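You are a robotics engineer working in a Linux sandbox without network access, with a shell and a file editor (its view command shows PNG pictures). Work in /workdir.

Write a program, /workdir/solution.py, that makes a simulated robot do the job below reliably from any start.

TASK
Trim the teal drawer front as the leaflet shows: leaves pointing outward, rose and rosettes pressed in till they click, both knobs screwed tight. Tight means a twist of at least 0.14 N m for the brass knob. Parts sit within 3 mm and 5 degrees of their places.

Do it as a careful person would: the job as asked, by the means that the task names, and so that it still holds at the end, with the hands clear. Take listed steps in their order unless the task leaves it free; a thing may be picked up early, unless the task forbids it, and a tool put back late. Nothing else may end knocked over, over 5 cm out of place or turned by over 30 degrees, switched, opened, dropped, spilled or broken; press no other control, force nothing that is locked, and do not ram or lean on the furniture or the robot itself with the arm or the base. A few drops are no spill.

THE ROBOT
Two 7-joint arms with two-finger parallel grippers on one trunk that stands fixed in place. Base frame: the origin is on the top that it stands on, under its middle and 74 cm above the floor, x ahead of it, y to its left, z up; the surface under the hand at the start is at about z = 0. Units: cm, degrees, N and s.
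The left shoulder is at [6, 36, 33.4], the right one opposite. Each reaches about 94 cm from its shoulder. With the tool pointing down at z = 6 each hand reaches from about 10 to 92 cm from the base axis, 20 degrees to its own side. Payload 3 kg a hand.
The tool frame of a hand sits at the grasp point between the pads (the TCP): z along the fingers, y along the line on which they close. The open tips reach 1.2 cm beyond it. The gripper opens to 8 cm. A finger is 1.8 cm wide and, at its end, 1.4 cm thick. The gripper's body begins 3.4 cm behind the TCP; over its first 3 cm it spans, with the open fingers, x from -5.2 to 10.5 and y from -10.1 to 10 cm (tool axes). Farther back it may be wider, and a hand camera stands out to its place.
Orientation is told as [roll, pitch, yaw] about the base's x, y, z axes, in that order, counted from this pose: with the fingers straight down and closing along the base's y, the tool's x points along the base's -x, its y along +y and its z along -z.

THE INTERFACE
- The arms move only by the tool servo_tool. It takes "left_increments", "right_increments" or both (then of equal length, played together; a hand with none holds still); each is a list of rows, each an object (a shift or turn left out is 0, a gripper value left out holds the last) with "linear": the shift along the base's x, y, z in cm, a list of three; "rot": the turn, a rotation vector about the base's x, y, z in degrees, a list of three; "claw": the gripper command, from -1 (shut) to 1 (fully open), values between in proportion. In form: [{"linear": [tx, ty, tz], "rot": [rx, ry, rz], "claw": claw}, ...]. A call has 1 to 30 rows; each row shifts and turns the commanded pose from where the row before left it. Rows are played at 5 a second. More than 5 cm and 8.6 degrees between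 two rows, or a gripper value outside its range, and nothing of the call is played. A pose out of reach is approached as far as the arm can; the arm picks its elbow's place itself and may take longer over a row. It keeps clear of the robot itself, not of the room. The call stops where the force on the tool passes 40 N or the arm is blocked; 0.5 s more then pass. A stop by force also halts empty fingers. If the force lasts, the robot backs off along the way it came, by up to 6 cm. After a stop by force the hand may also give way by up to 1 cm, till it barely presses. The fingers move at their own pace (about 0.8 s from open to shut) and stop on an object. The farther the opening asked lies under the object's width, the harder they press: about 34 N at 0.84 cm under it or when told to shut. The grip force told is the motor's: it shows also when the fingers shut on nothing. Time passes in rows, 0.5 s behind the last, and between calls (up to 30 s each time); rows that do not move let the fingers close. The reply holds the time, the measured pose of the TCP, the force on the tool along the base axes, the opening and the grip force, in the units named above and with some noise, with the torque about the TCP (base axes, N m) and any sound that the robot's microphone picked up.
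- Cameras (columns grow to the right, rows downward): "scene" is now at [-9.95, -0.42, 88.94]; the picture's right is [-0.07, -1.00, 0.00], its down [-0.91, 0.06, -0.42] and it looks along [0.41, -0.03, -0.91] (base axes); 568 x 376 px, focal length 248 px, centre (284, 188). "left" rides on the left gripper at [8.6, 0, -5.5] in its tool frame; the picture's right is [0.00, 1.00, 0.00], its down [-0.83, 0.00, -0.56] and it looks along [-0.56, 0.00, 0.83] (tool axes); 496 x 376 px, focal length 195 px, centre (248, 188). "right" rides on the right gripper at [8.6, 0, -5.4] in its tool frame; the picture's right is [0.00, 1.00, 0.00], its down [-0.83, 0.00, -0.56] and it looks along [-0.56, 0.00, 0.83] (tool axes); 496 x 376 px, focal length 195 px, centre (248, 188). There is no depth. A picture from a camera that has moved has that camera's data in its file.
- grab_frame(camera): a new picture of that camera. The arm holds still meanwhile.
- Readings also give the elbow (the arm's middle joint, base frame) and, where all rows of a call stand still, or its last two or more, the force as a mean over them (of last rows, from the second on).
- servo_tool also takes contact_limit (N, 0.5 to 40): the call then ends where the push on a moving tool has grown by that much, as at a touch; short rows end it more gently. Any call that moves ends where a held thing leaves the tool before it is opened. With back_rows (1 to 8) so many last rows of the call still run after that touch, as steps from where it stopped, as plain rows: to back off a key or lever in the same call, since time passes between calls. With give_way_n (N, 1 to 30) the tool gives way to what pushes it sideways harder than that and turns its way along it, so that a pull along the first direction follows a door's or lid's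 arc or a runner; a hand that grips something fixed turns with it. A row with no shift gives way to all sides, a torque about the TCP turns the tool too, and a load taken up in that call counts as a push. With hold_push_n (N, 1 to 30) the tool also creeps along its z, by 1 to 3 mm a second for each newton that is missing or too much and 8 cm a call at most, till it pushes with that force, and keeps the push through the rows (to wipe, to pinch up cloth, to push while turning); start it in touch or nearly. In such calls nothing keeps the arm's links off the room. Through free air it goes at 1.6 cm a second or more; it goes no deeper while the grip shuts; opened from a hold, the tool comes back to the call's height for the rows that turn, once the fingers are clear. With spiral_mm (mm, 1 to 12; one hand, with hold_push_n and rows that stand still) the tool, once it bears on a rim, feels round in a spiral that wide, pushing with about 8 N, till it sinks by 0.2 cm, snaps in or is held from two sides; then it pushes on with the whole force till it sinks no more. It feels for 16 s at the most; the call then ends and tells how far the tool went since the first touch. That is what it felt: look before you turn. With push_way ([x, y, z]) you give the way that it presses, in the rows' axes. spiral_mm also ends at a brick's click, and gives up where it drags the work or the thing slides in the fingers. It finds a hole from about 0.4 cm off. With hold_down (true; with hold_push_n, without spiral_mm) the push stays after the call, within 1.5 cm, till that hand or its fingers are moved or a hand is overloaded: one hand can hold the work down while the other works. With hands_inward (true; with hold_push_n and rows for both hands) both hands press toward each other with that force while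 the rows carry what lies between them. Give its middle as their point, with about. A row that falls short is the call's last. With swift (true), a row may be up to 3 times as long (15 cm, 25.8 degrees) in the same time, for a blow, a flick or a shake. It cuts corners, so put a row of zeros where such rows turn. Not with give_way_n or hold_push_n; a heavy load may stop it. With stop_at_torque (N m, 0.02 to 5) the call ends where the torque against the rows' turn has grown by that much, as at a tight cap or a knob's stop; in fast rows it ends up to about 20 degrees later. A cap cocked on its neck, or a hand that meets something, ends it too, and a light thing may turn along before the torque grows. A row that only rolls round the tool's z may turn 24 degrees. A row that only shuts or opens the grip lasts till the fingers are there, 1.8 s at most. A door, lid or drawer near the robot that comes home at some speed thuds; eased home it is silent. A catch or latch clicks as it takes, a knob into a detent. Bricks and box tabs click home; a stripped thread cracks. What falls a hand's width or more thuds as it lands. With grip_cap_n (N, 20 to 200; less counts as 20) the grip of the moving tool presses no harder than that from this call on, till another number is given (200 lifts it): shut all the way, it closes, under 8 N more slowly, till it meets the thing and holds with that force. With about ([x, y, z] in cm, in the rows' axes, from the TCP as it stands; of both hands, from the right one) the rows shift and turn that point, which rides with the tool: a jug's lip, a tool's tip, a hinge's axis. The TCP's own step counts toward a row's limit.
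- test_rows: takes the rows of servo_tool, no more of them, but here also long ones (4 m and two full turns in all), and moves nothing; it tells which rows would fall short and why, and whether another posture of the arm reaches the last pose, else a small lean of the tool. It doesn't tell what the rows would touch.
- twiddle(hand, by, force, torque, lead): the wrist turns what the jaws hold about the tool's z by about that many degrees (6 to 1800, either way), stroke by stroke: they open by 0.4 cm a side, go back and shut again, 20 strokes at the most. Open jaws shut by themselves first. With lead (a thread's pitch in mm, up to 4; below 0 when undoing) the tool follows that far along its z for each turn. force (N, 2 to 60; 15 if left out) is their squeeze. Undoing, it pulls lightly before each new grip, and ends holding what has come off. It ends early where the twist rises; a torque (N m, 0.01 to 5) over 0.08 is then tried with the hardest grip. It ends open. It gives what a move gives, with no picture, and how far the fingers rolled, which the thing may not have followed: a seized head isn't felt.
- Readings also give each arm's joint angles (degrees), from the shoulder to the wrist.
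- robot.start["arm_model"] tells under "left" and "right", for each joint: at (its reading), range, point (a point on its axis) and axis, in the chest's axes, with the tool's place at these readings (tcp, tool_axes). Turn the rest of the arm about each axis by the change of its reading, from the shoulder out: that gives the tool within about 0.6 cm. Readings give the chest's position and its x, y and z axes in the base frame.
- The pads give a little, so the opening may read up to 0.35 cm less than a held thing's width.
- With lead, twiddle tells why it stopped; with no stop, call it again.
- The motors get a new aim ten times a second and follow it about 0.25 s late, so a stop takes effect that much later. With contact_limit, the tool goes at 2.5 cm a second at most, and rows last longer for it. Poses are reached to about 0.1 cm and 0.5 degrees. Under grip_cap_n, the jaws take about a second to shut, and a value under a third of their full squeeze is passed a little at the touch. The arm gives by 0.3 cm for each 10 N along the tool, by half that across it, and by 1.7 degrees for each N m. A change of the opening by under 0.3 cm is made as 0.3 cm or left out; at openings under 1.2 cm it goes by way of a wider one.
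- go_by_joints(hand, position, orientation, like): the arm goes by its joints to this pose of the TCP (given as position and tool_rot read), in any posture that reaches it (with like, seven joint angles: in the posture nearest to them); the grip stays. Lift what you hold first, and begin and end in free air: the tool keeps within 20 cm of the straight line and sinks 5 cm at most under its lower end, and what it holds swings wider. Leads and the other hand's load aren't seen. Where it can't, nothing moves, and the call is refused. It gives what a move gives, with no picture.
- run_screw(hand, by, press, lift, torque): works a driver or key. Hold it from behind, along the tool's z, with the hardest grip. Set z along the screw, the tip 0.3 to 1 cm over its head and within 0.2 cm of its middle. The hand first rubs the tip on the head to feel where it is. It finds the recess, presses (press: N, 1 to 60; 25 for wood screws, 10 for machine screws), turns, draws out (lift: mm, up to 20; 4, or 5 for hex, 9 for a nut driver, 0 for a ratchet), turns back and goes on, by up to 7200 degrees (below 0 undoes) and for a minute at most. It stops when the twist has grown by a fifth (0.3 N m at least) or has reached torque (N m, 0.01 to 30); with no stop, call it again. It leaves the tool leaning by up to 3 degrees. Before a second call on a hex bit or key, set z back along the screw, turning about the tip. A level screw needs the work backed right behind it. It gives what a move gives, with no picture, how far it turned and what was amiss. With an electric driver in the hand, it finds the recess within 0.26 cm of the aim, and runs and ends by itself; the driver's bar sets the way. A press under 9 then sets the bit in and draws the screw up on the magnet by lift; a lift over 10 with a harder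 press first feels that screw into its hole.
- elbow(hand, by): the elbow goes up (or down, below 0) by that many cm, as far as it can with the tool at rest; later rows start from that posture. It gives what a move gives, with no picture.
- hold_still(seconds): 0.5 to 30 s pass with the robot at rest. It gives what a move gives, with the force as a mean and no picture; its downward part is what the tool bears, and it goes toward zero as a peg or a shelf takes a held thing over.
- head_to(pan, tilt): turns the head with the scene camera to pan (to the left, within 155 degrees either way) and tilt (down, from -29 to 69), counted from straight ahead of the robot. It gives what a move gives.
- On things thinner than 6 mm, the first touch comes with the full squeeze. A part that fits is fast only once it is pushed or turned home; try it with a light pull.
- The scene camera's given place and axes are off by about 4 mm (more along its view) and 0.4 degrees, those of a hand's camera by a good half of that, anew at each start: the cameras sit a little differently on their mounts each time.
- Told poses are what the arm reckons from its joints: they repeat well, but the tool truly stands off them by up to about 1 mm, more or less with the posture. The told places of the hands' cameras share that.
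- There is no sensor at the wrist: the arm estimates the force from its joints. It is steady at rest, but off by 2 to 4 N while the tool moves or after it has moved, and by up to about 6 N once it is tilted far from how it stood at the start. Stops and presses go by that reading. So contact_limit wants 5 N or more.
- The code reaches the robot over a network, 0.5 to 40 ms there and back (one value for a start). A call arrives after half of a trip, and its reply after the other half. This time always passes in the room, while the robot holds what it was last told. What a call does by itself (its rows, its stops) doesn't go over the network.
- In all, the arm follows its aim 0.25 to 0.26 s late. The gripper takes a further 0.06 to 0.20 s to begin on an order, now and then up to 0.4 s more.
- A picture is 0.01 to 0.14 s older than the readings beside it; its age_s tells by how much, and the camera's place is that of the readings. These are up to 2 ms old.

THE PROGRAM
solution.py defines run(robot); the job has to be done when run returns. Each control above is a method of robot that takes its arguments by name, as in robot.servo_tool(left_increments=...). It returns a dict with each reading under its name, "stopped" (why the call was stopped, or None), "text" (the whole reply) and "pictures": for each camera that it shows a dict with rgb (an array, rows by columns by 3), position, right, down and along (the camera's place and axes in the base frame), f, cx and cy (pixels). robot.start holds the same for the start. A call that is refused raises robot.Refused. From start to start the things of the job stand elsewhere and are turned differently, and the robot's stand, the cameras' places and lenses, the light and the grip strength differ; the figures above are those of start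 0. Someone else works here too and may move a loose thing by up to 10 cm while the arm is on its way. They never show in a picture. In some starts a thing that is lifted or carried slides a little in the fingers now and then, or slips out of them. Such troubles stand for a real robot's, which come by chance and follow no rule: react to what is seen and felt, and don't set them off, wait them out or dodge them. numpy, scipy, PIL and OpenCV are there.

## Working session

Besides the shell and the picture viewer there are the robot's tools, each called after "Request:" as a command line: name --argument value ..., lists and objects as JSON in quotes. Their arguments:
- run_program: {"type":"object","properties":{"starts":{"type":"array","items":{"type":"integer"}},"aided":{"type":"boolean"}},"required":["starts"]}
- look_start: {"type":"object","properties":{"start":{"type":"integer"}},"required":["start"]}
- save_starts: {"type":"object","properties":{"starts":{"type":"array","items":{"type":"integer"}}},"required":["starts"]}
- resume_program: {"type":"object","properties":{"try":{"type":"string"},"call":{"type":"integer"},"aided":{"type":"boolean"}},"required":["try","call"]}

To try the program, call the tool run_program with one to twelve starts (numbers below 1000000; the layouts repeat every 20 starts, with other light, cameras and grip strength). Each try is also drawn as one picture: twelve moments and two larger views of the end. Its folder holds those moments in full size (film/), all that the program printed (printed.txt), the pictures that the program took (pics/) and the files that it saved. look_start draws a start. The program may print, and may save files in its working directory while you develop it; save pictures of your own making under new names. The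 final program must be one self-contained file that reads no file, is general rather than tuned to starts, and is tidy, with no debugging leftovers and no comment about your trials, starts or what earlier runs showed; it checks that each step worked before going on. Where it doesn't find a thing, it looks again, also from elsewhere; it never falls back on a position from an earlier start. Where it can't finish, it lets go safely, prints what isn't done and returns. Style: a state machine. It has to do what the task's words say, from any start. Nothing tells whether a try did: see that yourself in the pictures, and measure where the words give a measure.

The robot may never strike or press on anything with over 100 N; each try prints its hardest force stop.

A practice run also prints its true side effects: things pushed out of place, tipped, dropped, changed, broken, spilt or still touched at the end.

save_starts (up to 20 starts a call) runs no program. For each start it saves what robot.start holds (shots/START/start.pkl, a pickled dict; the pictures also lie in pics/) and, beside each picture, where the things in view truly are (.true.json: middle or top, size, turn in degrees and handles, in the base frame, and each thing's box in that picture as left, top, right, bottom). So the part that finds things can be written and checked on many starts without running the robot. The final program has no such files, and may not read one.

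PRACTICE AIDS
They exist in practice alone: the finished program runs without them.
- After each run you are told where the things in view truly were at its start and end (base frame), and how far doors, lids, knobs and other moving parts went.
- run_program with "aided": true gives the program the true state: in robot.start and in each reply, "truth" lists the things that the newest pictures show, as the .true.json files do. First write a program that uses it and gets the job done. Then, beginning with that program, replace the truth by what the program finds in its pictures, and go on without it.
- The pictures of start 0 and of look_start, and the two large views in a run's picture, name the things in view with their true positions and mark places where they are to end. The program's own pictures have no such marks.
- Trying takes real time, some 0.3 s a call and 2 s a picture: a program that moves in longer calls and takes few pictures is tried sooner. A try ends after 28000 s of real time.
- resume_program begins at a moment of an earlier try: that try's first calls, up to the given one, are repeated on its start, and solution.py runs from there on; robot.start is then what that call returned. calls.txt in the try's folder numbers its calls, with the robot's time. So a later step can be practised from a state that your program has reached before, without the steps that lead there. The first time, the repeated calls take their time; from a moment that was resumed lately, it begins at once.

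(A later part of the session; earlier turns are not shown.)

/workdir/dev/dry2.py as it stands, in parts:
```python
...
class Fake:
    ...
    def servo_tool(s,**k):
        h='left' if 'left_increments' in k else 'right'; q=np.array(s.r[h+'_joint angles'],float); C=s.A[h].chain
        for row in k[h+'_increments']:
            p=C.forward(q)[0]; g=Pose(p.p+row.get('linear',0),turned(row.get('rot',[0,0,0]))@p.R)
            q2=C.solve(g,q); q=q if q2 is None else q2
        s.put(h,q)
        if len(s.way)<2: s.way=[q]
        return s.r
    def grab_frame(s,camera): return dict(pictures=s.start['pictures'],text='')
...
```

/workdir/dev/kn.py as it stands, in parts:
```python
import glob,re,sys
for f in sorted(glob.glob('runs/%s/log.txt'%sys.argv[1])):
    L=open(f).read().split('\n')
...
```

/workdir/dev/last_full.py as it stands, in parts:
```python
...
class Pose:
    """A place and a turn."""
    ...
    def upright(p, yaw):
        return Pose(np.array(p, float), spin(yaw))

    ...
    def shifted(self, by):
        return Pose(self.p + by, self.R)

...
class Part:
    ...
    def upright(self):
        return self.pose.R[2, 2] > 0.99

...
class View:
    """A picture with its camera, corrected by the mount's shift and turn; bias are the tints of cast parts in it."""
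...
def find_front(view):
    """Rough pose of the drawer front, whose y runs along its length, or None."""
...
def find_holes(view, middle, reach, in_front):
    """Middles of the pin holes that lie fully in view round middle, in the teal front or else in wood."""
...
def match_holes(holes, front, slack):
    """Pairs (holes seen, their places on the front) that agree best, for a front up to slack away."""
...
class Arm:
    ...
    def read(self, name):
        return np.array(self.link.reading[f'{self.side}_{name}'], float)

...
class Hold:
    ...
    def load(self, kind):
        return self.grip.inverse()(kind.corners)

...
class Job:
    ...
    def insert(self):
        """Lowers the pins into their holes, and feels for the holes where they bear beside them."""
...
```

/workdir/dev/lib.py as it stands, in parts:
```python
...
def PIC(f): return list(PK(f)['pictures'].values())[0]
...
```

```bash
cd /workdir && sed -n 110,200p src/a2_parts.py; cat src/b_kin.py src/c_vision.py src/c2_parts.py
```

```text
        ends = self.pose([(middle - reach, 0, 0), (middle + reach, 0, 0)])[:, :2]
        return segment_distance(np.atleast_2d(points)[:, :2], *ends) - self.kind.width / 2


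def boxes(*spans):
    """Lower and upper corners, from the ranges of x, y and z."""
    return np.array(spans, float).reshape(-1, 3, 2).transpose(0, 2, 1)


def box_gaps(points, corners):
    """Signed distances of points from boxes; the result's first axis runs over the boxes."""
    middles, sizes = corners.mean(1).T, np.ptp(corners, axis=1).T
    beyond = np.abs(points.reshape(-1, len(middles)).T[:, None].copy() - middles[..., None]) - sizes[..., None] / 2
    gaps = np.sqrt((np.maximum(beyond, 0) ** 2).sum(0)) + np.minimum(beyond.max(0), 0)
    return gaps.reshape(len(corners), *points.shape[:-1])


class Bench:
    """The drawer front, the parts, and what stands round the front in its frame: table, board, trays, rails, leaflet, wall."""

    BLOCKS = boxes((-99, 99, -99, 99, -99, -FRONT_HEIGHT), (-11, 24, -43, 43, -99, -1.8),
                   (-6, 13.5, 21, 41.2, -99, -TRAY_DEPTH), (-8, 12.2, -40.7, -21.5, -99, -TRAY_DEPTH),
                   (-9.7, 9.7, -12.5, 12.5, -99, -0.7), (-6, 6, -19.2, 19.2, -99, -0.7), (-8.7, 8.7, -18, 18, -99, 0))
    LEAFLET_FRAME = Pose(np.array([25, 0, -FRONT_HEIGHT]), turned([0, 27, 0]))
    LEAFLET_BOX = boxes((-0.5, 15, -24, 24, -2, 30))
    WALL = 45

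    def __init__(self):
        self.front = Pose.upright((28, 0, FRONT_HEIGHT), 0)
        self.loose, self.seated = [], []

    @property
    def parts(self):
        return self.loose + [Part(part.kind, self.front @ part.pose) for part in self.seated]

    @property
    def ceiling(self):
        """The height above which things can be carried about."""
        return max([self.front.p[2] + CARRY_HEIGHT] + [part.centre[2] + 2.4 for part in self.loose])

    def gap(self, points):
        """How far points are from all this."""
        local = self.front.inverse()(points)
        leaflet = box_gaps(self.LEAFLET_FRAME.inverse()(local), self.LEAFLET_BOX)[0]
        return np.min([box_gaps(local, self.BLOCKS).min(0), leaflet, self.WALL - local[..., 0]], axis=0)

    def above(self, tool, load):
        """The tool raised till it and its load, given as points in its frame, clear all parts."""
        return tool.raised(self.ceiling - tool(np.vstack([HAND_CORNERS, load]))[:, 2].min())

    def level(self, point):
        """Height of the surface under a point."""
        under = box_gaps(self.front.inverse()(point)[:2], self.BLOCKS[..., :2]) < 0
        return self.front.p[2] + self.BLOCKS[under, 1, 2].max(initial=-FRONT_HEIGHT)

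    def room(self, part, pose):
        """How far a part at this pose is from the blocks, and from the other parts."""
        shell = pose(part.kind.shell)
        others = np.vstack([other.pose(other.kind.shell) for other in self.parts if other is not part])
        return np.array([self.gap(shell).min(), KDTree(others).query(shell)[0].min()])

    def hit(self, eye, rays):
        """Where rays from eye first meet the blocks; far away if they miss them."""
        local = (rays @ self.front.R + 1e-9).astype(np.float32)
        nearest = np.full(rays.shape[:-1], 300, np.float32)
        for low, high in (self.BLOCKS - self.front.inverse()(eye)).astype(np.float32):
            enter, leave = np.minimum(low / local, high / local).max(-1), np.maximum(low / local, high / local).min(-1)
            nearest = np.where((0 < enter) & (enter < leave), np.minimum(nearest, enter), nearest)
        return eye + nearest[..., None] * rays
# ---------------------------------------------------------------- the arm's model

def segment_distance(points, a, b):
    t = np.clip((points - a) @ (b - a) / max((b - a) @ (b - a), 1e-9), 0, 1)
    return np.linalg.norm(points - a - t[:, None] * (b - a), axis=1)


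class Chain:
    """Kinematics of one arm, for choosing postures and joint paths."""

    JOINT_MARGINS = np.array([12, 10, 12, 4, 5, 4, 10.0])
    SEEDS = ((20, 0, 125, 0, 35), (15, -45, 155, -145, -20), (15, 45, 155, 145, -20), (20, 0, 130, 0, 105),
             (20, 0, 130, 80, 80), (20, 0, 130, -80, 80), (30, 0, 110, 145, 45), (30, 0, 110, -145, 45))

    def __init__(self, model, chest, bench):
        self.at = np.array(model['at'], float)
        self.low, self.high = np.array(model['range'], float).T
        self.points = np.array(model['point']) + chest
        self.axes = unit(np.array(model['axis'], float))
        self.cross = np.array([np.cross(np.eye(3), a) for a in self.axes])
        self.cross_squared = self.cross @ self.cross
        self.tool = Pose(np.array(model['tcp']) + chest, Rot.from_matrix(np.array(model['tool_axes']).T).as_matrix())
        self.shoulder = self.points[0]
        self.obstacles, self.bench = [MAST], bench

    def forward(self, q):
        """The tool's pose, and a point on each joint's axis with that axis."""
        angles = np.radians(q - self.at)[:, None, None]
        turns = np.eye(3) + np.sin(angles) * self.cross + (1 - np.cos(angles)) * self.cross_squared
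        R, t = np.eye(3), np.zeros(3)
        points, axes = np.empty((7, 3)), np.empty((7, 3))
        for i in range(7):
            points[i], axes[i] = R @ self.points[i] + t, R @ self.axes[i]
            R = R @ turns[i]
            t = points[i] - R @ self.points[i]
        return Pose(t, R) @ self.tool, points, axes

    def jacobian(self, q):
        tool, joints, axes = self.forward(q)
        return tool, np.vstack([np.cross(axes, tool.p - joints).T, 20 * axes.T])

    def limbs(self, q):
        """Capsules (two ends and a radius) round column, shoulder, upper arm, elbow, forearm and wrist."""
        tool, joints, axes = self.forward(q)
        shoulder, upper, elbow, wrist = joints[[0, 2, 3, 4]]
        return [(shoulder * [1, 1, 0], shoulder, 7), (shoulder - 6.5 * axes[1], shoulder + 6.5 * axes[1], 6.5),
                (shoulder, upper, 6), (elbow - 6 * axes[3], elbow + 6 * axes[3], 6.5), (elbow, wrist, 7),
                (tool(-24 * UP), tool(-12 * UP), 5.5)]

    def clearance(self, q):
        """Least gap from hand and forearm to the arm's own root and the obstacles, and from its wrist to the bench."""
        tool, joints, axes = self.forward(q)
        elbow, wrist = joints[[3, 4]]
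        forearm = unit(elbow - wrist)
        balls = np.vstack([tool(HAND_CORNERS), tool(np.outer([-8, -16, -24], UP)),
                           wrist - 8.5 * axes[5] + np.outer([0, 7, 14], forearm), wrist + 6 * axes[5], elbow])
        radii = np.r_[np.full(len(HAND_CORNERS), 1.0), np.full(3, 5.5), np.full(4, 4.5), 10]
        gaps = [(segment_distance(balls, a, b) - radius - radii)[:-1] for a, b, radius in self.limbs(q)[:3]]
        gaps += [segment_distance(balls, a, b) - radius - radii for a, b, radius in self.obstacles]
        gaps.append(self.bench.gap(balls[-7:]) - radii[-7:] - 1.5)
        return min(gap.min() for gap in gaps)

    def strain(self, q):
        """Cost of a posture: near its joints' ends, a singularity or an obstacle, or with the elbow swung out."""
        ends = (np.exp((self.low - q) / self.JOINT_MARGINS) + np.exp((q - self.high) / self.JOINT_MARGINS)).sum()
        swung = 1e-5 * q[2] ** 2 + (q[1] * np.sin(np.radians(q[2])) / 45) ** 2
        stiffness = np.linalg.svd(self.jacobian(q)[1], compute_uv=False)[-1]
        return 3 * ends + swung + (3 / (stiffness + 0.3)) ** 2 + np.exp(min(5, (2.7 - self.clearance(q)) / 1.2))

    def solve(self, goal, seed, easing=0):
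        """Joint angles near seed for a tool pose, eased along the self-motion; None if out of reach."""
        q = np.clip(seed, self.low + 1, self.high - 1)
        stride = 6.0
        for _ in range(40 + 3 * easing):
            tool, jacobian = self.jacobian(q)
            error = np.r_[goal.p - tool.p, 20 * np.radians(tool.turn_to(goal))]
            size = np.linalg.norm(error)
            damped = jacobian @ jacobian.T + (0.01 + 0.3 * size) * np.eye(6)
            step = np.degrees(jacobian.T @ np.linalg.solve(damped, error))
            step /= max(1, np.abs(step).max() / 15)
            if size < 0.3 and easing and stride > 1:
                easing -= 1
                free = np.linalg.svd(jacobian)[2][6] * stride
                best = min((0, 1, -1), key=lambda way: self.strain(q + step + way * free))
                step += best * free
                stride *= 1 if best else 0.5
            elif size < 0.01:
                return q
            q = np.clip(q + step, self.low + 0.5, self.high - 0.5)
        return None

    def follow(self, q, *goals):
        """The postures of straight moves from posture q through the goals; none if the arm falls short."""
        path = [q]
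        for goal in goals:
            start = self.forward(path[-1])[0]
            count = int(max(np.linalg.norm(goal.p - start.p) / 2.5, np.linalg.norm(start.turn_to(goal)) / 10)) + 1
            for step in range(1, count + 1):
                path.append(self.solve(start.toward(goal, step / count), path[-1]))
                if path[-1] is None or np.abs(path[-1] - path[-2]).max() > 25:
                    return []
        return path

    def effort(self, path):
        return max(map(self.strain, path), default=np.inf)

    def stations(self, hover, work):
        """(strain, posture) at hover, best first, for an arm that is to go straight on to work."""
        offset = work(-20 * UP) - self.shoulder
        bearing = np.degrees(np.arctan2(offset[1], offset[0])) * self.axes[0][2]
        seeds = [np.array([bearing - twist, lean, twist, *rest, 0.0]) for lean, twist, *rest in self.SEEDS]
        found = []
        for seed in sorted(seeds, key=lambda q: -self.forward(q)[0].R[:, 2] @ work.R[:, 2])[:3]:
            tool, _, axes = self.forward(seed)
            middle = (self.low[6] + self.high[6]) / 2
            seed[6] = middle + wrap(tool.turn_to(work) @ axes[6] - middle)
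            q = self.solve(hover.toward(work, 0.5), seed, easing=25)
            if q is not None and not (abs(q[4]) > 90 and q[1] < 0):
                path = self.follow(q, work, hover)
                found += [(self.effort(path), path[-1])] if path else []
        return sorted(found, key=lambda station: station[0])


# ---------------------------------------------------------------- seeing

def disc(diameter):
    size = 2 * int(diameter / 2) + 1
    return cv2.getStructuringElement(cv2.MORPH_ELLIPSE, (size, size))


def tints(rgb):
    """Colour measures that shade hardly changes: (warm like wood, green like the front, yellow like brass)."""
    red, green, blue = np.moveaxis(np.log(rgb + 3), -1, 0)
    return red - blue, green - red, green - blue


def camera_pose(picture):
    return Pose(np.array(picture['position'], float),
                np.array([picture['right'], picture['down'], picture['along']], float).T)


class View:
    """A picture with its camera, corrected by the mount's shift and turn; bias are the tints of cast parts in it."""

    def __init__(self, picture, mount=np.zeros(6), bias=np.zeros(3)):
        self.picture, self.bias = picture, bias
        self.camera = camera_pose(picture) @ Pose(mount[:3], turned(mount[3:]))
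        self.focal = picture['f']
        self.centre = np.array([picture['cx'], picture['cy']]) - 0.5

    @property
    def rgb(self):
        return cv2.GaussianBlur(self.picture['rgb'].astype(np.float32), (0, 0), 0.6)

    def project(self, points):
        local = (points - self.camera.p) @ self.camera.R
        return self.centre + self.focal * local[..., :2] / np.maximum(local[..., 2:], 1e-3)

    def shows(self, points):
        return (np.abs(self.project(points) - self.centre) < self.centre).all(-1)

    def rays(self, pixels):
        return np.insert((pixels - self.centre) / self.focal, 2, 1, axis=-1) @ self.camera.R.T

    def plan(self, middle, reach, cell, picture=None):
        """The level plane through middle as seen from above: values, the cells' places, and which are in view."""
        x, y = (np.arange(-r, r, cell) for r in np.broadcast_to(reach, 2))
        places = middle + np.stack(np.meshgrid(x, y, [0.0], indexing='ij'), -1)[:, :, 0]
        pixels = self.project(places).astype(np.float32)
        picture = self.rgb if picture is None else picture
        values = cv2.remap(picture, pixels, None, cv2.INTER_LINEAR, borderMode=cv2.BORDER_REPLICATE)
        return values, places, self.shows(places)


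def blobs(mask):
    count, labels, boxes, _ = cv2.connectedComponentsWithStats(mask.astype(np.uint8))
    for label in range(1, count):
        left, top, wide, high, _ = boxes[label]
        yield np.argwhere(labels[top:top + high, left:left + wide] == label) + [top, left]


def footprint(points):
    """Middle, length, width and heading of the smallest rectangle round points on a level plane."""
    middle, (a, b), angle = cv2.minAreaRect(points[:, :2].astype(np.float32))
    return np.array([*middle, points[0, 2]]), max(a, b), min(a, b), angle if a >= b else angle + 90


def find_front(view):
    """Rough pose of the drawer front, whose y runs along its length, or None."""
    cell = 0.25
    rgb, places, seen = view.plan(np.array([40, 0, FRONT_HEIGHT]), (35, 60), cell)
    green = np.where(seen & (rgb.max(-1) > 25), tints(rgb)[1], 0)
    for level in (0.22, 0.16, 0.3, 0.1):
        for cells in blobs(cv2.morphologyEx((green > level).astype(np.uint8), cv2.MORPH_OPEN, disc(5))):
            middle, length, width, heading = footprint(places[tuple(cells.T)])
            if np.abs([width, length] - FRONT_SIZE).max() < 2.5 and len(cells) * cell ** 2 > 0.6 * length * width:
                return Pose.upright(middle, wrap(heading - 90, 180))
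    return None


def find_holes(view, middle, reach, in_front):
    """Middles of the pin holes that lie fully in view round middle, in the teal front or else in wood."""
    cell = 0.05
    rgb, places, seen = view.plan(middle, reach, cell)
    light = cv2.GaussianBlur(rgb.sum(-1), (0, 0), 1)
    dark = 1 - light / np.maximum(cv2.morphologyEx(light, cv2.MORPH_CLOSE, np.ones((25, 25))), 1)
    warm, green, _ = tints(cv2.GaussianBlur(rgb, (0, 0), 1.5))
    ground = seen & (dark < 0.2) & (green > 0.12 if in_front else warm > 0.3)
    offsets = np.argwhere(disc(25)) - 12
    rim = np.linalg.norm(offsets, axis=1) > 10.5
    holes = []
    for cells in blobs(dark > 0.22):
        around = np.round(cells.mean(0)).astype(int) + offsets
        if not 50 < len(cells) < 330 or around.min() < 0 or (around.max(0) >= dark.shape).any():
            continue
        around = tuple(around.T)
        spread = np.sqrt(np.linalg.eigvalsh(np.cov(cells.T)))
        if spread[0] > 0.62 * spread[1] and ground[around][rim].mean() > 0.93:
            weight = np.clip(dark[around] / dark[around].max() - 0.25, 0, 0.35)
            holes.append(weight @ places[around] / weight.sum())
    return np.reshape(holes, (-1, 3))


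def match_holes(holes, front, slack):
    """Pairs (holes seen, their places on the front) that agree best, for a front up to slack away."""
    pattern = np.insert(HOLES, 2, 0, axis=1)
    offsets = holes[:, None] - front(pattern)
    shifts = offsets[np.linalg.norm(offsets, axis=2) < slack]
    best = np.empty((0, 2), int)
    for shift in sorted(shifts, key=np.linalg.norm):
        pairs = np.argwhere(np.linalg.norm(offsets - shift, axis=2) < 0.25 + 0.25 * slack)
        best = pairs if len(pairs) > len(best) else best
    return holes[best[:, 0]], pattern[best[:, 1]]


def calibrate(pictures, front, level=None):
    """Camera mount and front's pose from pictures of the hole pattern; level is the front's height, if felt."""
    sights = []
    for picture in pictures:
        view = View(picture)
        holes, pattern = match_holes(find_holes(view, front.p, 22, True), front, 2.5)
        if len(holes) < 6:
            raise Trouble('the holes of the front are not in view')
        sights.append((picture, view.project(holes), pattern))

    def misfit(x):
        mount, pose, sways = x[:6], Pose.upright(x[6:9], x[9]), x[10:].reshape(-1, 3)
        errors = [(View(picture, mount).project(pose(pattern) + sway) - pixels).ravel() / 0.25
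                  for (picture, pixels, pattern), sway in zip(sights, sways)]
        felt = 0 if level is None else (x[8] - level) / 0.01
        return np.concatenate(errors + [mount / 0.3, sways.ravel() / 0.03, [felt]])

    x = np.r_[np.zeros(6), front.p, front.yaw, np.zeros(3 * len(sights))]
    x = least_squares(misfit, least_squares(misfit, x).x, loss='soft_l1').x
    if np.median(np.abs(misfit(x))) > 3:
        raise Trouble('the pictures of the front do not agree')
    return x[:6], Pose.upright(x[6:9], x[9])


def track_front(view, front, near):
    """The front's pose corrected by the holes in view, most exactly near a point; None without holes."""
    holes, pattern = match_holes(find_holes(view, front.p, 20, True), front, 0.8)
    if not len(holes):
        return None
    errors = (holes - front(pattern))[:, :2]
    trust = 1 / (0.015 + 0.003 * np.linalg.norm(holes - near, axis=1))

    def misfit(x):
        moved = nudged(front, np.array([x[0], x[1], 0, 0, 0, x[2]]))
        return np.r_[((holes - moved(pattern))[:, :2] * trust[:, None]).ravel(), x / [0.3, 0.3, 0.25]]

    x = least_squares(misfit, np.zeros(3), loss='soft_l1').x
    return nudged(front, np.array([x[0], x[1], 0, 0, 0, x[2]]))


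def contrast(view, kind, on_front):
    """A picture whose value rises from a part of this kind to the ground beside it."""
    warm, green, yellow = tints(view.rgb)
    if on_front:
        return -0.25 * warm if kind is KNOB else 0.7 * green
    return -0.6 * yellow if kind is KNOB else warm


def outline(view, kind, pose):
    """A part's outline in a view: its points in the part's frame, their pixels, and outward normals there."""
    projected = [view.project(pose(piece)).astype(np.float32) for piece in kind.pieces]
    hulls = [cv2.convexHull(pixels, returnPoints=False)[:, 0] for pixels in projected]
    points, normals = [], []
    for piece, pixels, hull in zip(kind.pieces, projected, hulls):
        for a, b in zip(hull, np.roll(hull, -1)):
            edge = pixels[b] - pixels[a]
            length = np.linalg.norm(edge)
            count = int(np.clip(length / 2 + 0.5, 1, 60))
            points.append(piece[a] + np.outer((np.arange(count) + 0.5) / count, piece[b] - piece[a]))
            normals.append(np.tile(edge[::-1] * [1, -1] / length, (count, 1)))
    points, normals = np.vstack(points), np.vstack(normals)
    pixels = view.project(pose(points))
    shown = ((pixels > 3) & (pixels < 2 * view.centre - 3)).all(1)
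    for corners, hull in zip(projected, hulls):
        shown &= [cv2.pointPolygonTest(corners[hull], floats(p), False) < 0 for p in pixels + normals]
    return points[shown], pixels[shown], normals[shown]


def nudged(pose, by):
    """The pose after a shift and a turn (six numbers) in its own frame."""
    return pose @ Pose(by[:3], turned(by[3:]))


def fit_outline(view, kind, pose, picture, freedoms, slack):
    """Moves a part's pose, within the freedoms of nudged, till its outline lies on edges up to slack away.

    Returns the pose and the share of the outline that the picture bears out.
    """
    scale = view.focal / np.linalg.norm(pose.p - view.camera.p)
    basis = np.diag([0.01, 0.01, 0.01, 0.1, 0.1, 0.1])[list(freedoms)]
    for reach in np.maximum(np.array([1, 1, 0.5, 0.25, 0, 0]) * slack * scale, 2.5):
        points, pixels, normals = outline(view, kind, pose)
        if len(points) < 12:
            return pose, 0.0
        steps = np.arange(-reach - 1.5, reach + 1.6, 0.25)
        spots = (pixels[:, None] + steps[:, None] * normals[:, None]).astype(np.float32)
        profiles = cv2.remap(picture, spots, None, cv2.INTER_LINEAR, borderMode=cv2.BORDER_REPLICATE)
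        rises = profiles[:, 12:] - profiles[:, :-12]
        offsets = steps[6:-6][np.argmax(rises * (1 - 0.3 * (steps[6:-6] / reach) ** 2), axis=1)]
        strength = np.clip(rises.max(1) / 0.06 - 1, 0, 1)
        slopes = np.array([((view.project(nudged(pose, b)(points)) - pixels) * normals).sum(1) for b in basis]).T
        slopes = np.column_stack([slopes, np.ones(len(points))])
        x = np.zeros(slopes.shape[1])
        for spread in np.linspace(reach, 0.7, 6):
            weights = strength / (1 + ((offsets - slopes @ x) / spread) ** 2) ** 2
            stiffness = np.diag(np.r_[np.full(len(basis), 0.002), 0.2 * len(points)])
            x = np.linalg.solve((slopes.T * weights) @ slopes + stiffness, slopes.T @ (weights * offsets))
        pose = nudged(pose, x[:-1] @ basis)
    return pose, float(np.mean(strength * (np.abs(offsets - slopes @ x) < 1.3)))


def fit_standing(view, kind, pose, picture, slack=0.6):
    return fit_outline(view, kind, pose, picture, (0, 1) if kind.round else (0, 1, 5), slack)


def guess_parts(view, kinds, middle, picture, levels, waist):
    """Rough parts from the patches of picture, at any of these levels, that have the size of one of the kinds."""
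    cell, guesses = 0.1, []
    values, places, seen = view.plan(middle + waist * UP, 20, cell, picture)
    values = np.where(seen, cv2.GaussianBlur(values, (0, 0), 1), -9)
    for level in levels:
        mask = cv2.morphologyEx((values < level).astype(np.uint8), cv2.MORPH_CLOSE, disc(7))
        for cells in blobs(cv2.morphologyEx(mask, cv2.MORPH_OPEN, disc(5))):
            centre, length, width, heading = footprint(places[tuple(cells.T)])
            for kind in kinds:
                excess = np.array([length - kind.length, width - kind.width])
                if excess.min() > -0.7 and excess.max() < 1.2 and len(cells) * cell ** 2 > 0.5 * length * width:
                    guesses += [(np.abs(excess).sum(), Part(kind, Pose.upright(centre - waist * UP, heading + turn)))
                                for turn in ((0, 180) if kind is LEAF else (0,))]
    kept = []
    for _, part in sorted(guesses, key=lambda guess: guess[0]):
        if not any(part.kind is other.kind and np.linalg.norm(part.pose.p - other.pose.p) < 0.4
                   and (part.kind is not LEAF or abs(wrap(part.pose.yaw - other.pose.yaw)) < 90) for other in kept):
            kept.append(part)
    return kept


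def find_parts(view, middle):
    """The parts that stand on wood round middle, at its height."""
    found = []
    for kinds, levels, waist, enough in (((KNOB,), np.arange(-0.5, -0.25, 0.03), 2.5, 0.55),
                                         (CAST_KINDS, np.arange(0.02, 0.62, 0.035), 0.8, 0.7)):
        picture = contrast(view, kinds[0], False)
        for guess in guess_parts(view, kinds, middle, picture, levels, waist):
            pose, share = fit_standing(view, guess.kind, guess.pose, picture)
            if share > enough:
                found.append((share + 0.02 * guess.kind.length, Part(guess.kind, pose)))
    parts = []
    for _, part in sorted(found, key=lambda fit: -fit[0]):
        if all(other.distance(part.pose.p)[0] > 0.3 for other in parts):
            parts.append(part)
    return parts
```

```bash
cd /workdir && cat src/d2_plan.py
```

```text
# ---------------------------------------------------------------- planning

JAW_ROOM = 1.3
SHUT = -JAW_ROOM
HAND_BODY = boxes((-1.9, 1.9, -10.1, 10.1, -7, -3.4), (-2.6, 2.6, -10.1, 10.1, -11.5, -7),
                  (-5.3, -2, -1.7, 1.7, -8.1, -4.4), (7.5, 10.6, -1.2, 1.2, -8, -5.2), (2, 8, -0.6, 0.6, -9.8, -7),
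                  (-4.6, 4.6, -9.3, 4.6, -20, -11))
PAD_SPOTS = np.array([(x, 0, z) for x in (0, 0.5, -0.5) for z in (0.2, 0.55, 0.9, 1.05, 1.2)])
PAD_COSTS = 0.4 * PAD_SPOTS[:, 2] + 0.5 * np.abs(PAD_SPOTS[:, 0]) + 3 * np.maximum(PAD_SPOTS[:, 2] - 0.9, 0)
MEETING_PLACE = np.array([40.0, 0, 22])


def hand_boxes(width):
    """The room that the hand needs to close on something this wide, in the tool's frame and with margins."""
    inner, opened = width / 2 + 0.3, (width + JAW_ROOM) / 2
    finger = boxes((-1.15, 1.15, inner, opened + 1.65, -0.8, FINGERTIP + 0.14),
                   (-1.35, 1.35, inner + 0.3, opened + 3, -3.4, -0.6))
    return np.vstack([finger, np.sort(finger * [1, -1, 1], axis=1), HAND_BODY + [[-0.6], [0.6]]])


def lattice(corners):
    """Points that fill boxes, closely along the boxes' short sides."""
    return np.vstack([list(product(*[np.linspace(a, b, int((b - a) / 2) + 3) for a, b in box.T])) for box in corners])


def cheapest(options, limit=25):
    """(cost, result) of the cheapest option, or (inf, None) if none stays under the limit.

    An option is a generator that yields the terms of its cost, the quick ones first, and returns its result.
    """
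    heap = [(0.0, 0, number, option) for number, option in enumerate(options)]
    while heap and heap[0][0] < limit:
        cost, depth, number, option = heapq.heappop(heap)
        try:
            heapq.heappush(heap, (cost + next(option), depth - 1, number, option))
        except StopIteration as end:
            return cost, end.value
    return np.inf, None


@dataclass
class Hold:
    """How an arm holds a part: the tool's pose in the part's frame, and the width between the jaws."""
    arm: Arm
    grip: Pose
    width: float

    def load(self, kind):
        return self.grip.inverse()(kind.corners)

    def hover(self, kind, pose):
        return self.arm.bench.above(pose @ self.grip, self.load(kind))


@dataclass
class Plan:
    """How a part gets from its start to a berth, maybe handed over to a second hold at a meeting pose."""
    part: Part
    start: Pose
    hold: Hold
    berth: Pose = None
    second: Hold = None
    meeting: Pose = None
    to_seat: bool = False
    in_place: bool = False
    to_open: bool = False
    on_top: bool = False


class Planner:
    """Chooses arms, holds and berths among the parts on the bench, and shuns the tool poses that have failed."""

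    def __init__(self, arms, bench):
        self.arms, self.bench = arms, bench
        self.failures = []
        self.hands, self.known = {}, {}

    def hand(self, width):
        if width not in self.hands:
            self.hands[width] = hand_boxes(width), lattice(hand_boxes(width))
        return self.hands[width]

    def holds(self, kind, pose, arms, leans):
        """(cost, hold) for the ways in which the arms may take a part that lies so."""
        for (middle, line, width), side in product(kind.pinches(pose.R[2]), (1, -1)):
            x, y, z = pose.R @ line * side
            yaw, slope = np.degrees([np.arctan2(-x, y), np.arcsin(np.clip(z, -1, 1))])
            roll = np.clip(slope, -12, 12)
            cost = 0.05 * abs(roll) + ((slope - roll) / 5) ** 2 + 0.4 * abs(middle[0]) + 2 * (line[0] == 1 and kind is LEAF)
            for lean, arm in product(leans, arms) if abs(slope) < 26 else ():
                yield cost + 0.05 * abs(lean), Hold(arm, Pose(middle, pose.R.T @ tool_frame(yaw, lean, roll)), width)

    def crowding(self, part, pose, hold):
        """By how much the hand comes too near the bench or the parts, for each spot of the pads on the part."""
        tool = pose @ hold.grip
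        corners, filling = self.hand(hold.width)
        clutter = [other.pose(other.kind.shell) for other in self.bench.parts if other is not part]
        clutter = tool.inverse()(np.vstack(clutter + [pose(part.kind.shell)]))
        clutter = clutter[np.linalg.norm(clutter, axis=1) < 14]
        clutter = clutter[box_gaps(clutter, corners).min(0) < 1.3]
        filling = filling[self.bench.gap(tool(filling)) < 1.3]
        gaps = (box_gaps(clutter + PAD_SPOTS[:, None], corners).min((0, 2), initial=0),
                self.bench.gap(tool(filling - PAD_SPOTS[:, None])).min(1, initial=0))
        return -np.minimum(*gaps)

    def fitted(self, part, hold, *poses):
        """(cost, hold) with the best spot of the pads on the part, for a hand that has to fit at these poses."""
        costs = PAD_COSTS + 20 * np.abs(PAD_SPOTS[:, 0]) * (part.kind is KNOB)
        costs += 15 * sum(self.crowding(part, pose, hold) for pose in poses)
        return costs.min(), Hold(hold.arm, hold.grip.shifted(-hold.grip.R @ PAD_SPOTS[costs.argmin()]), hold.width)

    def station(self, arm, hover, work):
        """(cost, posture) of the best posture at hover that leads on to work."""
        key = arm.side, *np.round(np.r_[hover.p / 2, work.p / 0.7, 20 * work.R.ravel()])
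            strain, posture = next(iter(arm.chain.stations(hover, work)), (np.inf, None))
            self.known[key] = max(0, strain - 1.3) if strain < WORST_STRAIN else np.inf, posture
        failed = sum(arm is other and np.linalg.norm(work.p - tool.p) < 1.5 and np.linalg.norm(work.turn_to(tool)) < 20
                     for other, tool in self.failures)
        return self.known[key][0] + 3 * failed, self.known[key][1]

    def standing(self, kind, hold, pose):
        return self.station(hold.arm, hold.hover(kind, pose), pose @ hold.grip)

    def carrying(self, cost, part, hold, berth):
        slant = np.degrees(np.arccos(np.clip(-(berth @ hold.grip).R[2, 2], -1, 1)))
        yield cost + 0.05 * slant + max(0, slant - 50)
        cost, hold = self.fitted(part, hold, part.pose, berth)
        yield cost
        yield self.standing(part.kind, hold, berth)[0]
        cost, posture = self.standing(part.kind, hold, part.pose)
        yield cost
        path = hold.arm.chain.follow(posture, hold.hover(part.kind, berth), berth @ hold.grip)
        yield np.clip(hold.arm.chain.effort(path) - cost - 2.5, 0, 1.5)
        return Plan(part, part.pose, hold, berth)

    def direct(self, parts, berths, arms, leans):
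        """The options of one arm taking one of the parts to one of the berths."""
        for part in parts:
            for (cost, hold), berth in product(self.holds(part.kind, part.pose, arms, leans), berths):
                yield self.carrying(cost, part, hold, berth)

    def clash(self, first, second):
        """By how much two hands on one part get in each other's way, also while one of them comes or goes."""
        worst = 0
        for a, b in ((first, second), (second, first)):
            for back in (0, 1.5, 3):
                gaps = box_gaps((a.grip.inverse() @ b.grip.backed(back))(self.hand(b.width)[1]), self.hand(a.width)[0])
                worst = max(worst, -gaps.min())
        return worst

    def meeting(self, first, second, roll):
        """The option of meeting with the hands side by side and the part turned by roll about the line between them."""
        a, b = first.grip.R, second.grip.R
        across = unit(a[:, 2] - b[:, 2])
        down = a[:, 2] + b[:, 2] - 0.2 * a[:, 0]
        down = unit(down - (down @ across) * across)
        way = np.array([0, -first.arm.sign, 0])
        turn = turned([0, roll, 0]) @ np.array([way, -UP, np.cross(way, -UP)]).T @ [across, down, np.cross(across, down)]
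        pose = Pose(MEETING_PLACE, turn)
        yield abs(roll) / 90
        given, taken = pose @ first.grip, pose @ second.grip
        cost, posture = self.station(first.arm, given, given.backed(7))
        yield cost
        cost = self.station(second.arm, taken.backed(12), taken)[0]
        yield cost
        beside = copy(second.arm.chain)
        beside.obstacles = [MAST] + first.arm.chain.limbs(posture)
        strain = next(iter(beside.stations(taken.backed(12), taken)), [np.inf])[0]
        yield max(0, strain - cost - 4) if strain < WORST_STRAIN - 2 else np.inf
        return pose

    def receiving(self, first, part, cost, hold, berth):
        yield cost
        yield 20 * self.clash(first, hold)
        yield self.standing(part.kind, hold, berth)[0]
        cost, meeting = cheapest(self.meeting(first, hold, roll) for roll in (0, 30, -30, 70, -70, 120, -120, 180))
        yield cost
        return Plan(part, part.pose, first, berth, hold, meeting)

    def passing(self, cost, part, hold, seconds):
        yield cost
        cost, hold = self.fitted(part, hold, part.pose)
        yield cost
        yield self.standing(part.kind, hold, part.pose)[0]
        options = (self.receiving(hold, part, *second) for second in seconds if second[1].arm is not hold.arm)
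        cost, plan = cheapest(options, 10)
        yield cost
        return plan

    def relayed(self, part, berths, leans):
        """The options of one arm picking a part up as it lies, and the other taking it over to set it upright."""
        seconds = []
        for berth in berths:
            for cost, hold in self.holds(part.kind, berth, self.arms[:1], (0, 15, -15, 25, -25)):
                crowding, hold = self.fitted(part, hold, berth)
                seconds += [(cost + crowding, replace(hold, arm=arm), berth) for arm in self.arms]
        for cost, hold in self.holds(part.kind, part.pose, self.arms, leans):
            yield self.passing(cost, part, hold, seconds)

    def fingering(self, part, way, arm, yaw, on_top):
        """The option of setting the shut fingertips behind a part or on its top, and following it through these poses."""
        heading, shell = unit(way[-1].p - way[0].p), part.pose(part.kind.shell)
        turn = tool_frame(np.degrees(np.arctan2(heading[1], heading[0])) + yaw)
        if on_top:
            top = shell[np.argmax(shell[:, 2] - 0.3 * np.linalg.norm(shell - part.centre, axis=1))]
            hold = Hold(arm, part.pose.inverse() @ Pose(top + FINGERTIP * UP, turn), SHUT)
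            cost = 6 + 15 * max(self.crowding(part, pose, hold)[0] for pose in way)
        else:
            behind = ((part.centre - shell) @ heading).max() + (1.9 if yaw % 180 else 1.4)
            spot = np.r_[(part.centre - behind * heading)[:2], part.pose(part.kind.body)[:, 2].max() - 0.3]
            cost, hold = self.fitted(part, Hold(arm, part.pose.inverse() @ Pose(spot, turn), SHUT), *way)
        yield cost
        yield self.standing(part.kind, hold, way[0])[0]
        yield self.standing(part.kind, hold, way[-1])[0]
        return Plan(part, part.pose, hold, way[-1], on_top=on_top)

    def shoving(self, part, shift):
        way = [part.pose.shifted(share * shift) for share in np.linspace(0, 1, 7)]
        room = np.minimum([self.bench.room(part, pose) for pose in way], [0, 0.4])
        yield 0.2 * np.linalg.norm(shift) - 0.1 * shift[0] + 10 * np.maximum(room[0] - room.min(0) - 0.1, 0).sum()
        end = way[-1].raised(-max(0, self.bench.room(part, way[-1])[0]))
        holds = self.holds(part.kind, end, self.arms[:1], (0, 30, -30))
        costs = sorted(cost + self.fitted(part, hold, end)[0] for cost, hold in holds)
        yield np.mean(costs[:4]) - 1.5 if costs else 4
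        cost, plan = cheapest(self.fingering(part, way, *how) for how in product(self.arms, (0, 90, 180, 270), (False, True)))
        yield cost
        return plan

    def shoved(self, part):
        """The options of pushing a part to a place with more room round it."""
        headings = [self.bench.front.yaw + turn for turn in range(0, 360, 30)] + [part.pose.yaw, part.pose.yaw + 180]
        for heading, length in product(headings, (3, 5, 8, 11, 15)):
            yield self.shoving(part, length * spin(heading)[:, 0])
```

```bash
cd /workdir && cat > solution.py <<'E'
import numpy as np
def go(robot, goal, n, **k):
    p = np.array(robot.hold_still(seconds=0.5)['left_position'])
    r = robot.servo_tool(left_increments=[{'linear': [float(v) for v in (np.array(goal)-p)/n], 'claw': -1}]*n, **k)
    print(r['left_position'], r['left_contact_force'], r['stopped'])
def run(robot):
    go(robot, [45, 45, 25], 12)
    go(robot, [45, 45, 1.8], 15)
    go(robot, [45, 38, 1.8], 25, contact_limit=30)
    r = robot.grab_frame(camera='scene')
    print([(t['name'], t['centre'], t['yaw']) for t in r['truth'] if 'board' in t['name']])
    go(robot, [45, 46, 10], 10)
E
```

```text
(no output)
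```

Request:
run_program --starts '[0]' --aided true

```text
start 0: the program ran to its end; ended at 17 s after 9 calls; force stops 0; side effects: none; picture: runs/027_start0/film.png
truly, at the start (base frame, cm): long beaded moulding middle [28.5, 36.0, 3.0], turned 0.0 degrees; long beaded moulding middle [28.5, 31.0, 3.0], turned 0.0 degrees; short beaded moulding middle [24.5, 26.0, 3.0], turned 0.0 degrees; short beaded moulding middle [24.5, 21.0, 3.0], turned 0.0 degrees; cast leaf middle [35.4, 26.0, 2.9], turned 0.0 degrees; cast leaf middle [35.4, 21.0, 2.9], turned 0.0 degrees; small cast rosette middle [20.5, -26.5, 3.3], turned -90.0 degrees; small cast rosette middle [20.5, -33.5, 3.3], turned -90.0 degrees; small cast rosette middle [28.0, -26.5, 3.3], turned -90.0 degrees; large cast rose middle [28.0, -33.5, 3.6], turned -90.0 degrees; brass knob middle [35.5, -26.5, 3.9], turned -90.0 degrees; brass knob middle [35.5, -33.5, 3.9], turned -90.0 degrees; drawer front leaflet middle [61.5, -2.8, 13.3], turned -90.0 degrees; trim carrying board middle [32.5, -2.5, 1.4], turned -90.0 degrees; drawer front middle [26.0, -2.5, 2.4], turned -90.0 degrees
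truly, at the end (base frame, cm): long beaded moulding middle [28.6, 34.9, 3.0], turned 0.0 degrees; long beaded moulding middle [28.6, 29.9, 3.0], turned 0.0 degrees; short beaded moulding middle [24.5, 25.0, 3.0], turned 0.0 degrees; short beaded moulding middle [24.5, 20.0, 3.0], turned 0.0 degrees; cast leaf middle [35.4, 24.9, 2.9], turned 0.0 degrees; cast leaf middle [35.3, 19.9, 2.9], turned 0.0 degrees; small cast rosette middle [20.3, -27.5, 3.3], turned -90.0 degrees; small cast rosette middle [20.2, -34.5, 3.3], turned -90.0 degrees; small cast rosette middle [27.8, -27.5, 3.3], turned -90.0 degrees; large cast rose middle [27.7, -34.5, 3.6], turned -90.0 degrees; brass knob middle [35.3, -27.6, 3.9], turned -90.0 degrees; brass knob middle [35.2, -34.6, 3.9], turned -90.0 degrees; drawer front leaflet middle [61.5, -2.8, 13.3], turned -90.0 degrees; trim carrying board middle [32.4, -3.6, 1.4], turned -90.0 degrees; drawer front middle [25.9, -3.5, 2.4], turned -90.0 degrees
[45.0, 44.98, 25.01] [-2.0, -0.8, 0.0] None
[45.01, 45.0, 1.68] [-1.1, -0.4, 0.8] None
[45.05, 40.96, 1.77] [-1.5, 0.1, 0.6] stopped in row 19 (left hand): the force on the tool changed by as much as was asked; the commanded pose now lies on the row's line, as far along as the tool got
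[('trim carrying board', [32.4, -3.6, 1.4], -90.0)]
[44.97, 46.0, 9.94] [-1.0, -1.8, -0.1] None
```

```bash
cd /workdir && cp dev/last_full.py solution.py && cat dev/lib.py | head -40 && cat > dev/b1.py <<'E'
import sys,glob,pickle,numpy as np
sys.path.insert(0,'dev')
from lib import *
np.set_printoptions(suppress=True)
P=np.array([(x,y,0) for x in (8,-8) for y in (18,-18)],float)
T=np.array([(9.5,36,0),(-5.5,-38,0)])
for d in sorted(glob.glob('runs/02[1-5]_*')):
    fs=[]
    for f in sorted(glob.glob(d+'/p*.pkl')):
        r=pickle.load(open(f,'rb'))
        if 'scene' in r['pictures']: fs.append(find_front(View(r['pictures']['scene'])))
    if not fs: continue
    a=fs[0]
    print(d[5:], [None if b is None else (round(float(np.linalg.norm(b(P)-a(P),axis=1).max()),2), round(float(b.yaw-a.yaw),1)) for b in fs[1:12]])
E
export OMP_NUM_THREADS=1; python3 dev/b1.py
```

```text
import pickle,glob,time,sys,os
for _f in ('a_head','a2_parts','b_kin','c_vision','c2_parts','c3_lying','d_arm','d2_plan'):
    if os.path.exists(f'/workdir/src/{_f}.py'): exec(compile(open(f'/workdir/src/{_f}.py').read(),f'/workdir/src/{_f}.py','exec'))
def PK(f): return pickle.load(open(f,'rb'))
def PIC(f): return list(PK(f)['pictures'].values())[0]
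SLOTS={LEAF:[(9.6,28.5),(9.6,23.5)],LONG:[(2.5,38.5),(2.5,33.5)],SHORT:[(-1.5,28.5),(-1.5,23.5)],ROSE:[(2,-31)],ROSETTE:[(-5.5,-24),(-5.5,-31),(-5.5,-38),(2,-24)],KNOB:[(9.5,-24),(9.5,-31)]}
def overlay(v,kind,pose,size=300,margin=1.25):
    pts,px,n=outline(v,kind,pose); c=(px.max(0)+px.min(0))/2; r=max(np.ptp(px,axis=0).max()/2*margin+4,20); s=size/2/r
    M=np.array([[-s,0,size/2+s*c[0]],[0,-s,size/2+s*c[1]]])
    im=cv2.warpAffine(np.clip((v.picture['rgb'][...,::-1]/255.)**.75*255,0,255).astype(np.uint8),M,(size,size),flags=cv2.INTER_CUBIC)
    for p in px@M[:,:2].T+M[:,2]: cv2.circle(im,(int(p[0]+.5),int(p[1]+.5)),1,(0,0,255),-1)
    return im
def sheet(ims,cols,out='v/a.png'):
    ims=list(ims)
    while len(ims)%cols: ims.append(ims[0]*0)
    cv2.imwrite(out,np.vstack([np.hstack(ims[i:i+cols]) for i in range(0,len(ims),cols)]))
KINDS=CAST_KINDS+(KNOB,)
class _R:
    def __init__(s,n): s.start=PK(f'/workdir/shots/{n}/start.pkl')
def rig(n=0,xy=(26,-2.5)):
    b=Bench(); b.front=Pose.upright((*xy,3.3),0); l=Link(_R(n)); A=[Arm(l,s,b) for s in HANDS]
    for a,o in (A,A[::-1]): a.chain.obstacles=[MAST]+o.chain.limbs(o.rest_posture)
    return b,A
def lean_of(R): return round(float(np.degrees(np.arcsin(-R[2,0]))))
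021_start20 [(0.0, 0.0), (0.0, 0.0), (0.0, 0.0), (0.26, -0.4), (0.27, -0.4), (0.12, 0.0), (0.0, 0.0), (0.0, 0.0), (0.0, 0.0), (0.0, 0.0), (0.0, 0.0)]
021_start21 [(0.0, 0.0), (0.0, 0.0), (0.0, 0.0), (0.0, 0.0), (0.0, 0.0), (0.0, 0.0), (0.0, 0.0), (0.0, 0.0), (0.0, 0.0), (0.0, 0.0), (0.0, 0.0)]
021_start22 [(0.12, 0.0), (0.28, -0.4), (0.12, 0.0), (0.18, 0.0), (0.18, 0.0), (0.18, 0.0), (0.18, 0.0), (0.18, 0.0), (0.18, 0.0), (0.18, 0.0), (0.18, 0.0)]
021_start23 [(0.12, 0.0), (0.0, 0.0), (0.41, -0.6), (0.25, 0.0), (0.39, -0.5), (0.25, 0.0), (0.12, 0.0), (0.13, 0.0), (0.25, 0.0), (0.18, 0.0), (0.13, 0.0)]
021_start24 [(0.0, 0.0), (0.0, 0.0), (0.0, 0.0), (0.36, -0.5), (0.32, -0.5), (0.12, 0.0), None]
021_start25 [(0.39, 0.9), (0.34, 0.6), (0.25, 0.0), (0.25, 0.0), (0.28, 0.0), (0.22, 0.5), (0.27, 0.5), (0.28, 0.5), (0.12, 0.0), None]
021_start26 [(0.22, 0.5), (0.23, 0.5), (0.23, 0.5), (0.23, 0.5), (0.23, 0.5), (0.23, 0.5), (0.23, 0.5), (0.23, 0.5), (0.36, 1.0), (0.23, 0.5), (0.29, 0.5)]
021_start27 [(0.29, -0.5), (0.1, 0.0), (0.18, -0.0), (0.17, 0.0), (0.13, 0.0), (0.13, 0.0), (0.13, 0.0), (0.15, 0.0), (0.15, 0.0), None, None]
022_start20 [(0.0, 0.0), (0.12, 0.0), (0.25, 0.0), (0.12, 0.0), (0.12, 0.0), (0.25, 0.0), (0.25, 0.0), (0.25, 0.0)]
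022_start21 [(0.0, 0.0)]
022_start22 [(0.0, 0.0), (0.13, 0.0), (0.12, 0.0), (0.12, 0.0), (0.12, 0.0), (0.0, 0.0), (0.0, 0.0), (0.12, 0.0), (0.0, 0.0), (0.0, 0.0), (0.0, 0.0)]
022_start23 [(0.0, 0.0), (0.0, 0.0), (0.28, 0.0), (0.0, 0.0), (0.33, -0.5), (0.25, 0.0), (0.28, 0.0), (0.13, 0.0), (0.18, 0.0), (0.13, 0.0), (0.13, 0.0)]
023_start20 [(0.0, 0.0), (0.0, 0.0), (0.0, 0.0), (0.0, 0.0), (0.0, 0.0), (0.0, 0.0), (0.0, 0.0), (0.0, 0.0), (0.0, 0.0), (0.22, -0.4)]
023_start21 [(0.0, 0.0), (0.0, 0.0), (0.0, 0.0), (0.0, 0.0), (0.0, 0.0), (0.0, 0.0), (0.0, 0.0), (0.0, 0.0), (0.0, 0.0), (0.0, 0.0), (0.0, 0.0)]
023_start22 [(0.0, 0.0), (0.0, 0.0), (0.28, 0.0), (0.13, 0.0), (0.0, 0.0), (0.34, -0.5), (0.13, 0.0), (0.34, -0.5), (0.12, 0.0), (0.12, 0.0), (0.12, 0.0)]
023_start23 [(0.12, 0.0), (0.0, 0.0), (0.13, 0.0), (0.12, 0.0), (0.12, 0.0), (0.12, 0.0), (0.13, 0.0), (0.12, 0.0), (0.13, 0.0), (0.12, 0.0), (0.13, 0.0)]
023_start24 [(0.0, 0.0), (0.01, -0.0), (0.01, -0.0), (0.0, 0.0), (0.01, -0.0), (0.0, 0.0), (0.01, 0.0), (0.01, 0.0), (0.0, -0.0), (0.01, -0.0), (0.06, -0.1)]
023_start25 [(0.0, 0.0), (0.12, 0.0), (0.0, 0.0), (0.0, 0.0), (0.0, 0.0), (0.0, 0.0), (0.0, 0.0), (0.0, 0.0), (0.12, 0.0), (0.0, 0.0), (0.0, 0.0)]
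024_start21 [(0.0, 0.0), (0.0, 0.0), (0.0, 0.0), (0.0, 0.0), (0.0, 0.0), (0.0, 0.0)]
024_start22 [(0.0, 0.0), (0.0, 0.0), (0.0, 0.0), (0.0, 0.0)]
024_start23 [(0.0, 0.0), (0.13, 0.0), (0.0, 0.0), (0.13, 0.0), (0.3, -0.5), (0.0, 0.0), (0.12, 0.0), (0.0, 0.0)]
024_start24 [(0.0, 0.0), (0.0, 0.0), (0.12, 0.0), (0.0, 0.0), (0.0, 0.0)]
024_start25 [(0.25, 0.4), (0.28, 0.5), (0.12, 0.0), (0.12, 0.0), (0.12, 0.0), (0.0, 0.0), (0.12, 0.0), (0.26, 0.5)]
025_start40 [(0.0, 0.0)]
025_start41 [(0.0, 0.0), None]
025_start42 [(0.23, 0.5)]
025_start43 [(0.0, 0.0)]
025_start44 [(0.0, 0.0)]
025_start45 [(0.0, 0.0)]
025_start46 [(0.0, 0.0), None]
025_start47 [(0.12, 0.0)]
025_start48 [(0.0, 0.0), (0.0, 0.0), (0.0, 0.0), None]
025_start49 [(0.0, 0.0)]
025_start51 [(0.27, 0.5)]
025_start53 [(0.0, 0.0), (0.0, 0.0), (0.0, 0.0), (0.12, 0.0), (0.13, 0.0)]
```

```bash
cd /workdir && cat > dev/b2.py <<'E'
import sys,glob,pickle,re,numpy as np,collections
sys.path.insert(0,'dev')
from lib import *
LAY={0:(26,-2.5),8:(26,-2.5),13:(26,-2.5),1:(26,-7.5),3:(26,2.5),2:(31,-2.5),7:(31,-2.5),4:(31,7.5),9:(31,7.5),5:(31,2.5),6:(31,-7.5),11:(31,-7.5)}
C=collections.Counter(); M=collections.Counter(); rng=np.random.default_rng(0)
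for d in sorted(glob.glob('runs/025_*')):
    n=int(d.split('start')[1]); front=Pose.upright((*LAY[n%20],3.3),0)
    L=open(d+'/log.txt').read().split('\n'); seat=False
    for i,l in enumerate(L):
        if l.startswith('PLAN'): seat=' seat ' in l; tag=l.split()[1]
        if l.startswith('INSERT') and seat:
            j=max(k for k in range(i) if 'picture' in L[k]); seat=False
            v=View(PIC(d+'/'+L[j].split()[-1]+'.pkl'))
            seen=find_holes(v,front.p,20,True); h,_=match_holes(seen,front,0.8)
            C[(re.sub(r'\d','',tag),len(seen),len(h))]+=1
            for _ in range(3):
                a=rng.uniform(0,6.28); f2=front.shifted(rng.uniform(1.5,10)*np.array([np.cos(a),np.sin(a),0]))
                seen=find_holes(v,f2.p,20,True); h,_=match_holes(seen,f2,0.8)
                M[len(h)>0.6*len(seen)]+=1
print(sorted(C.items())); print(M)
E
export OMP_NUM_THREADS=1; time python3 dev/b2.py
```

```text
[(('knob', 1, 1), 26), (('leaf', 6, 6), 8), (('leaf', 7, 7), 7), (('leaf', 8, 8), 3), (('leaf', 10, 10), 2), (('leaf', 11, 8), 3), (('leaf', 11, 10), 1), (('long', 1, 1), 2), (('long', 2, 2), 1), (('long', 3, 3), 5), (('long', 4, 3), 3), (('long', 4, 4), 4), (('long', 5, 5), 4), (('long', 6, 3), 3), (('long', 6, 6), 1), (('long', 7, 7), 1), (('rose', 6, 6), 1), (('rose', 10, 9), 1), (('rose', 11, 11), 1), (('rose', 15, 15), 1), (('rose', 17, 17), 4), (('rose', 18, 18), 1), (('rose', 19, 12), 1), (('rose', 19, 19), 2), (('rosette', 4, 4), 1), (('rosette', 5, 5), 10), (('rosette', 6, 5), 1), (('rosette', 6, 6), 13), (('rosette', 7, 3), 1), (('rosette', 7, 5), 2), (('rosette', 7, 7), 11), (('rosette', 8, 7), 1), (('rosette', 8, 8), 3), (('rosette', 10, 8), 1), (('rosette', 10, 10), 2), (('rosette', 12, 7), 1), (('rosette', 12, 12), 1), (('short', 1, 1),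 2), (('short', 2, 2), 2), (('short', 3, 3), 17), (('short', 4, 3), 2), (('short', 4, 4), 1)]
Counter({False: 471, True: 3})
real	0m46.975s
user	0m43.745s
sys	0m5.193s
```

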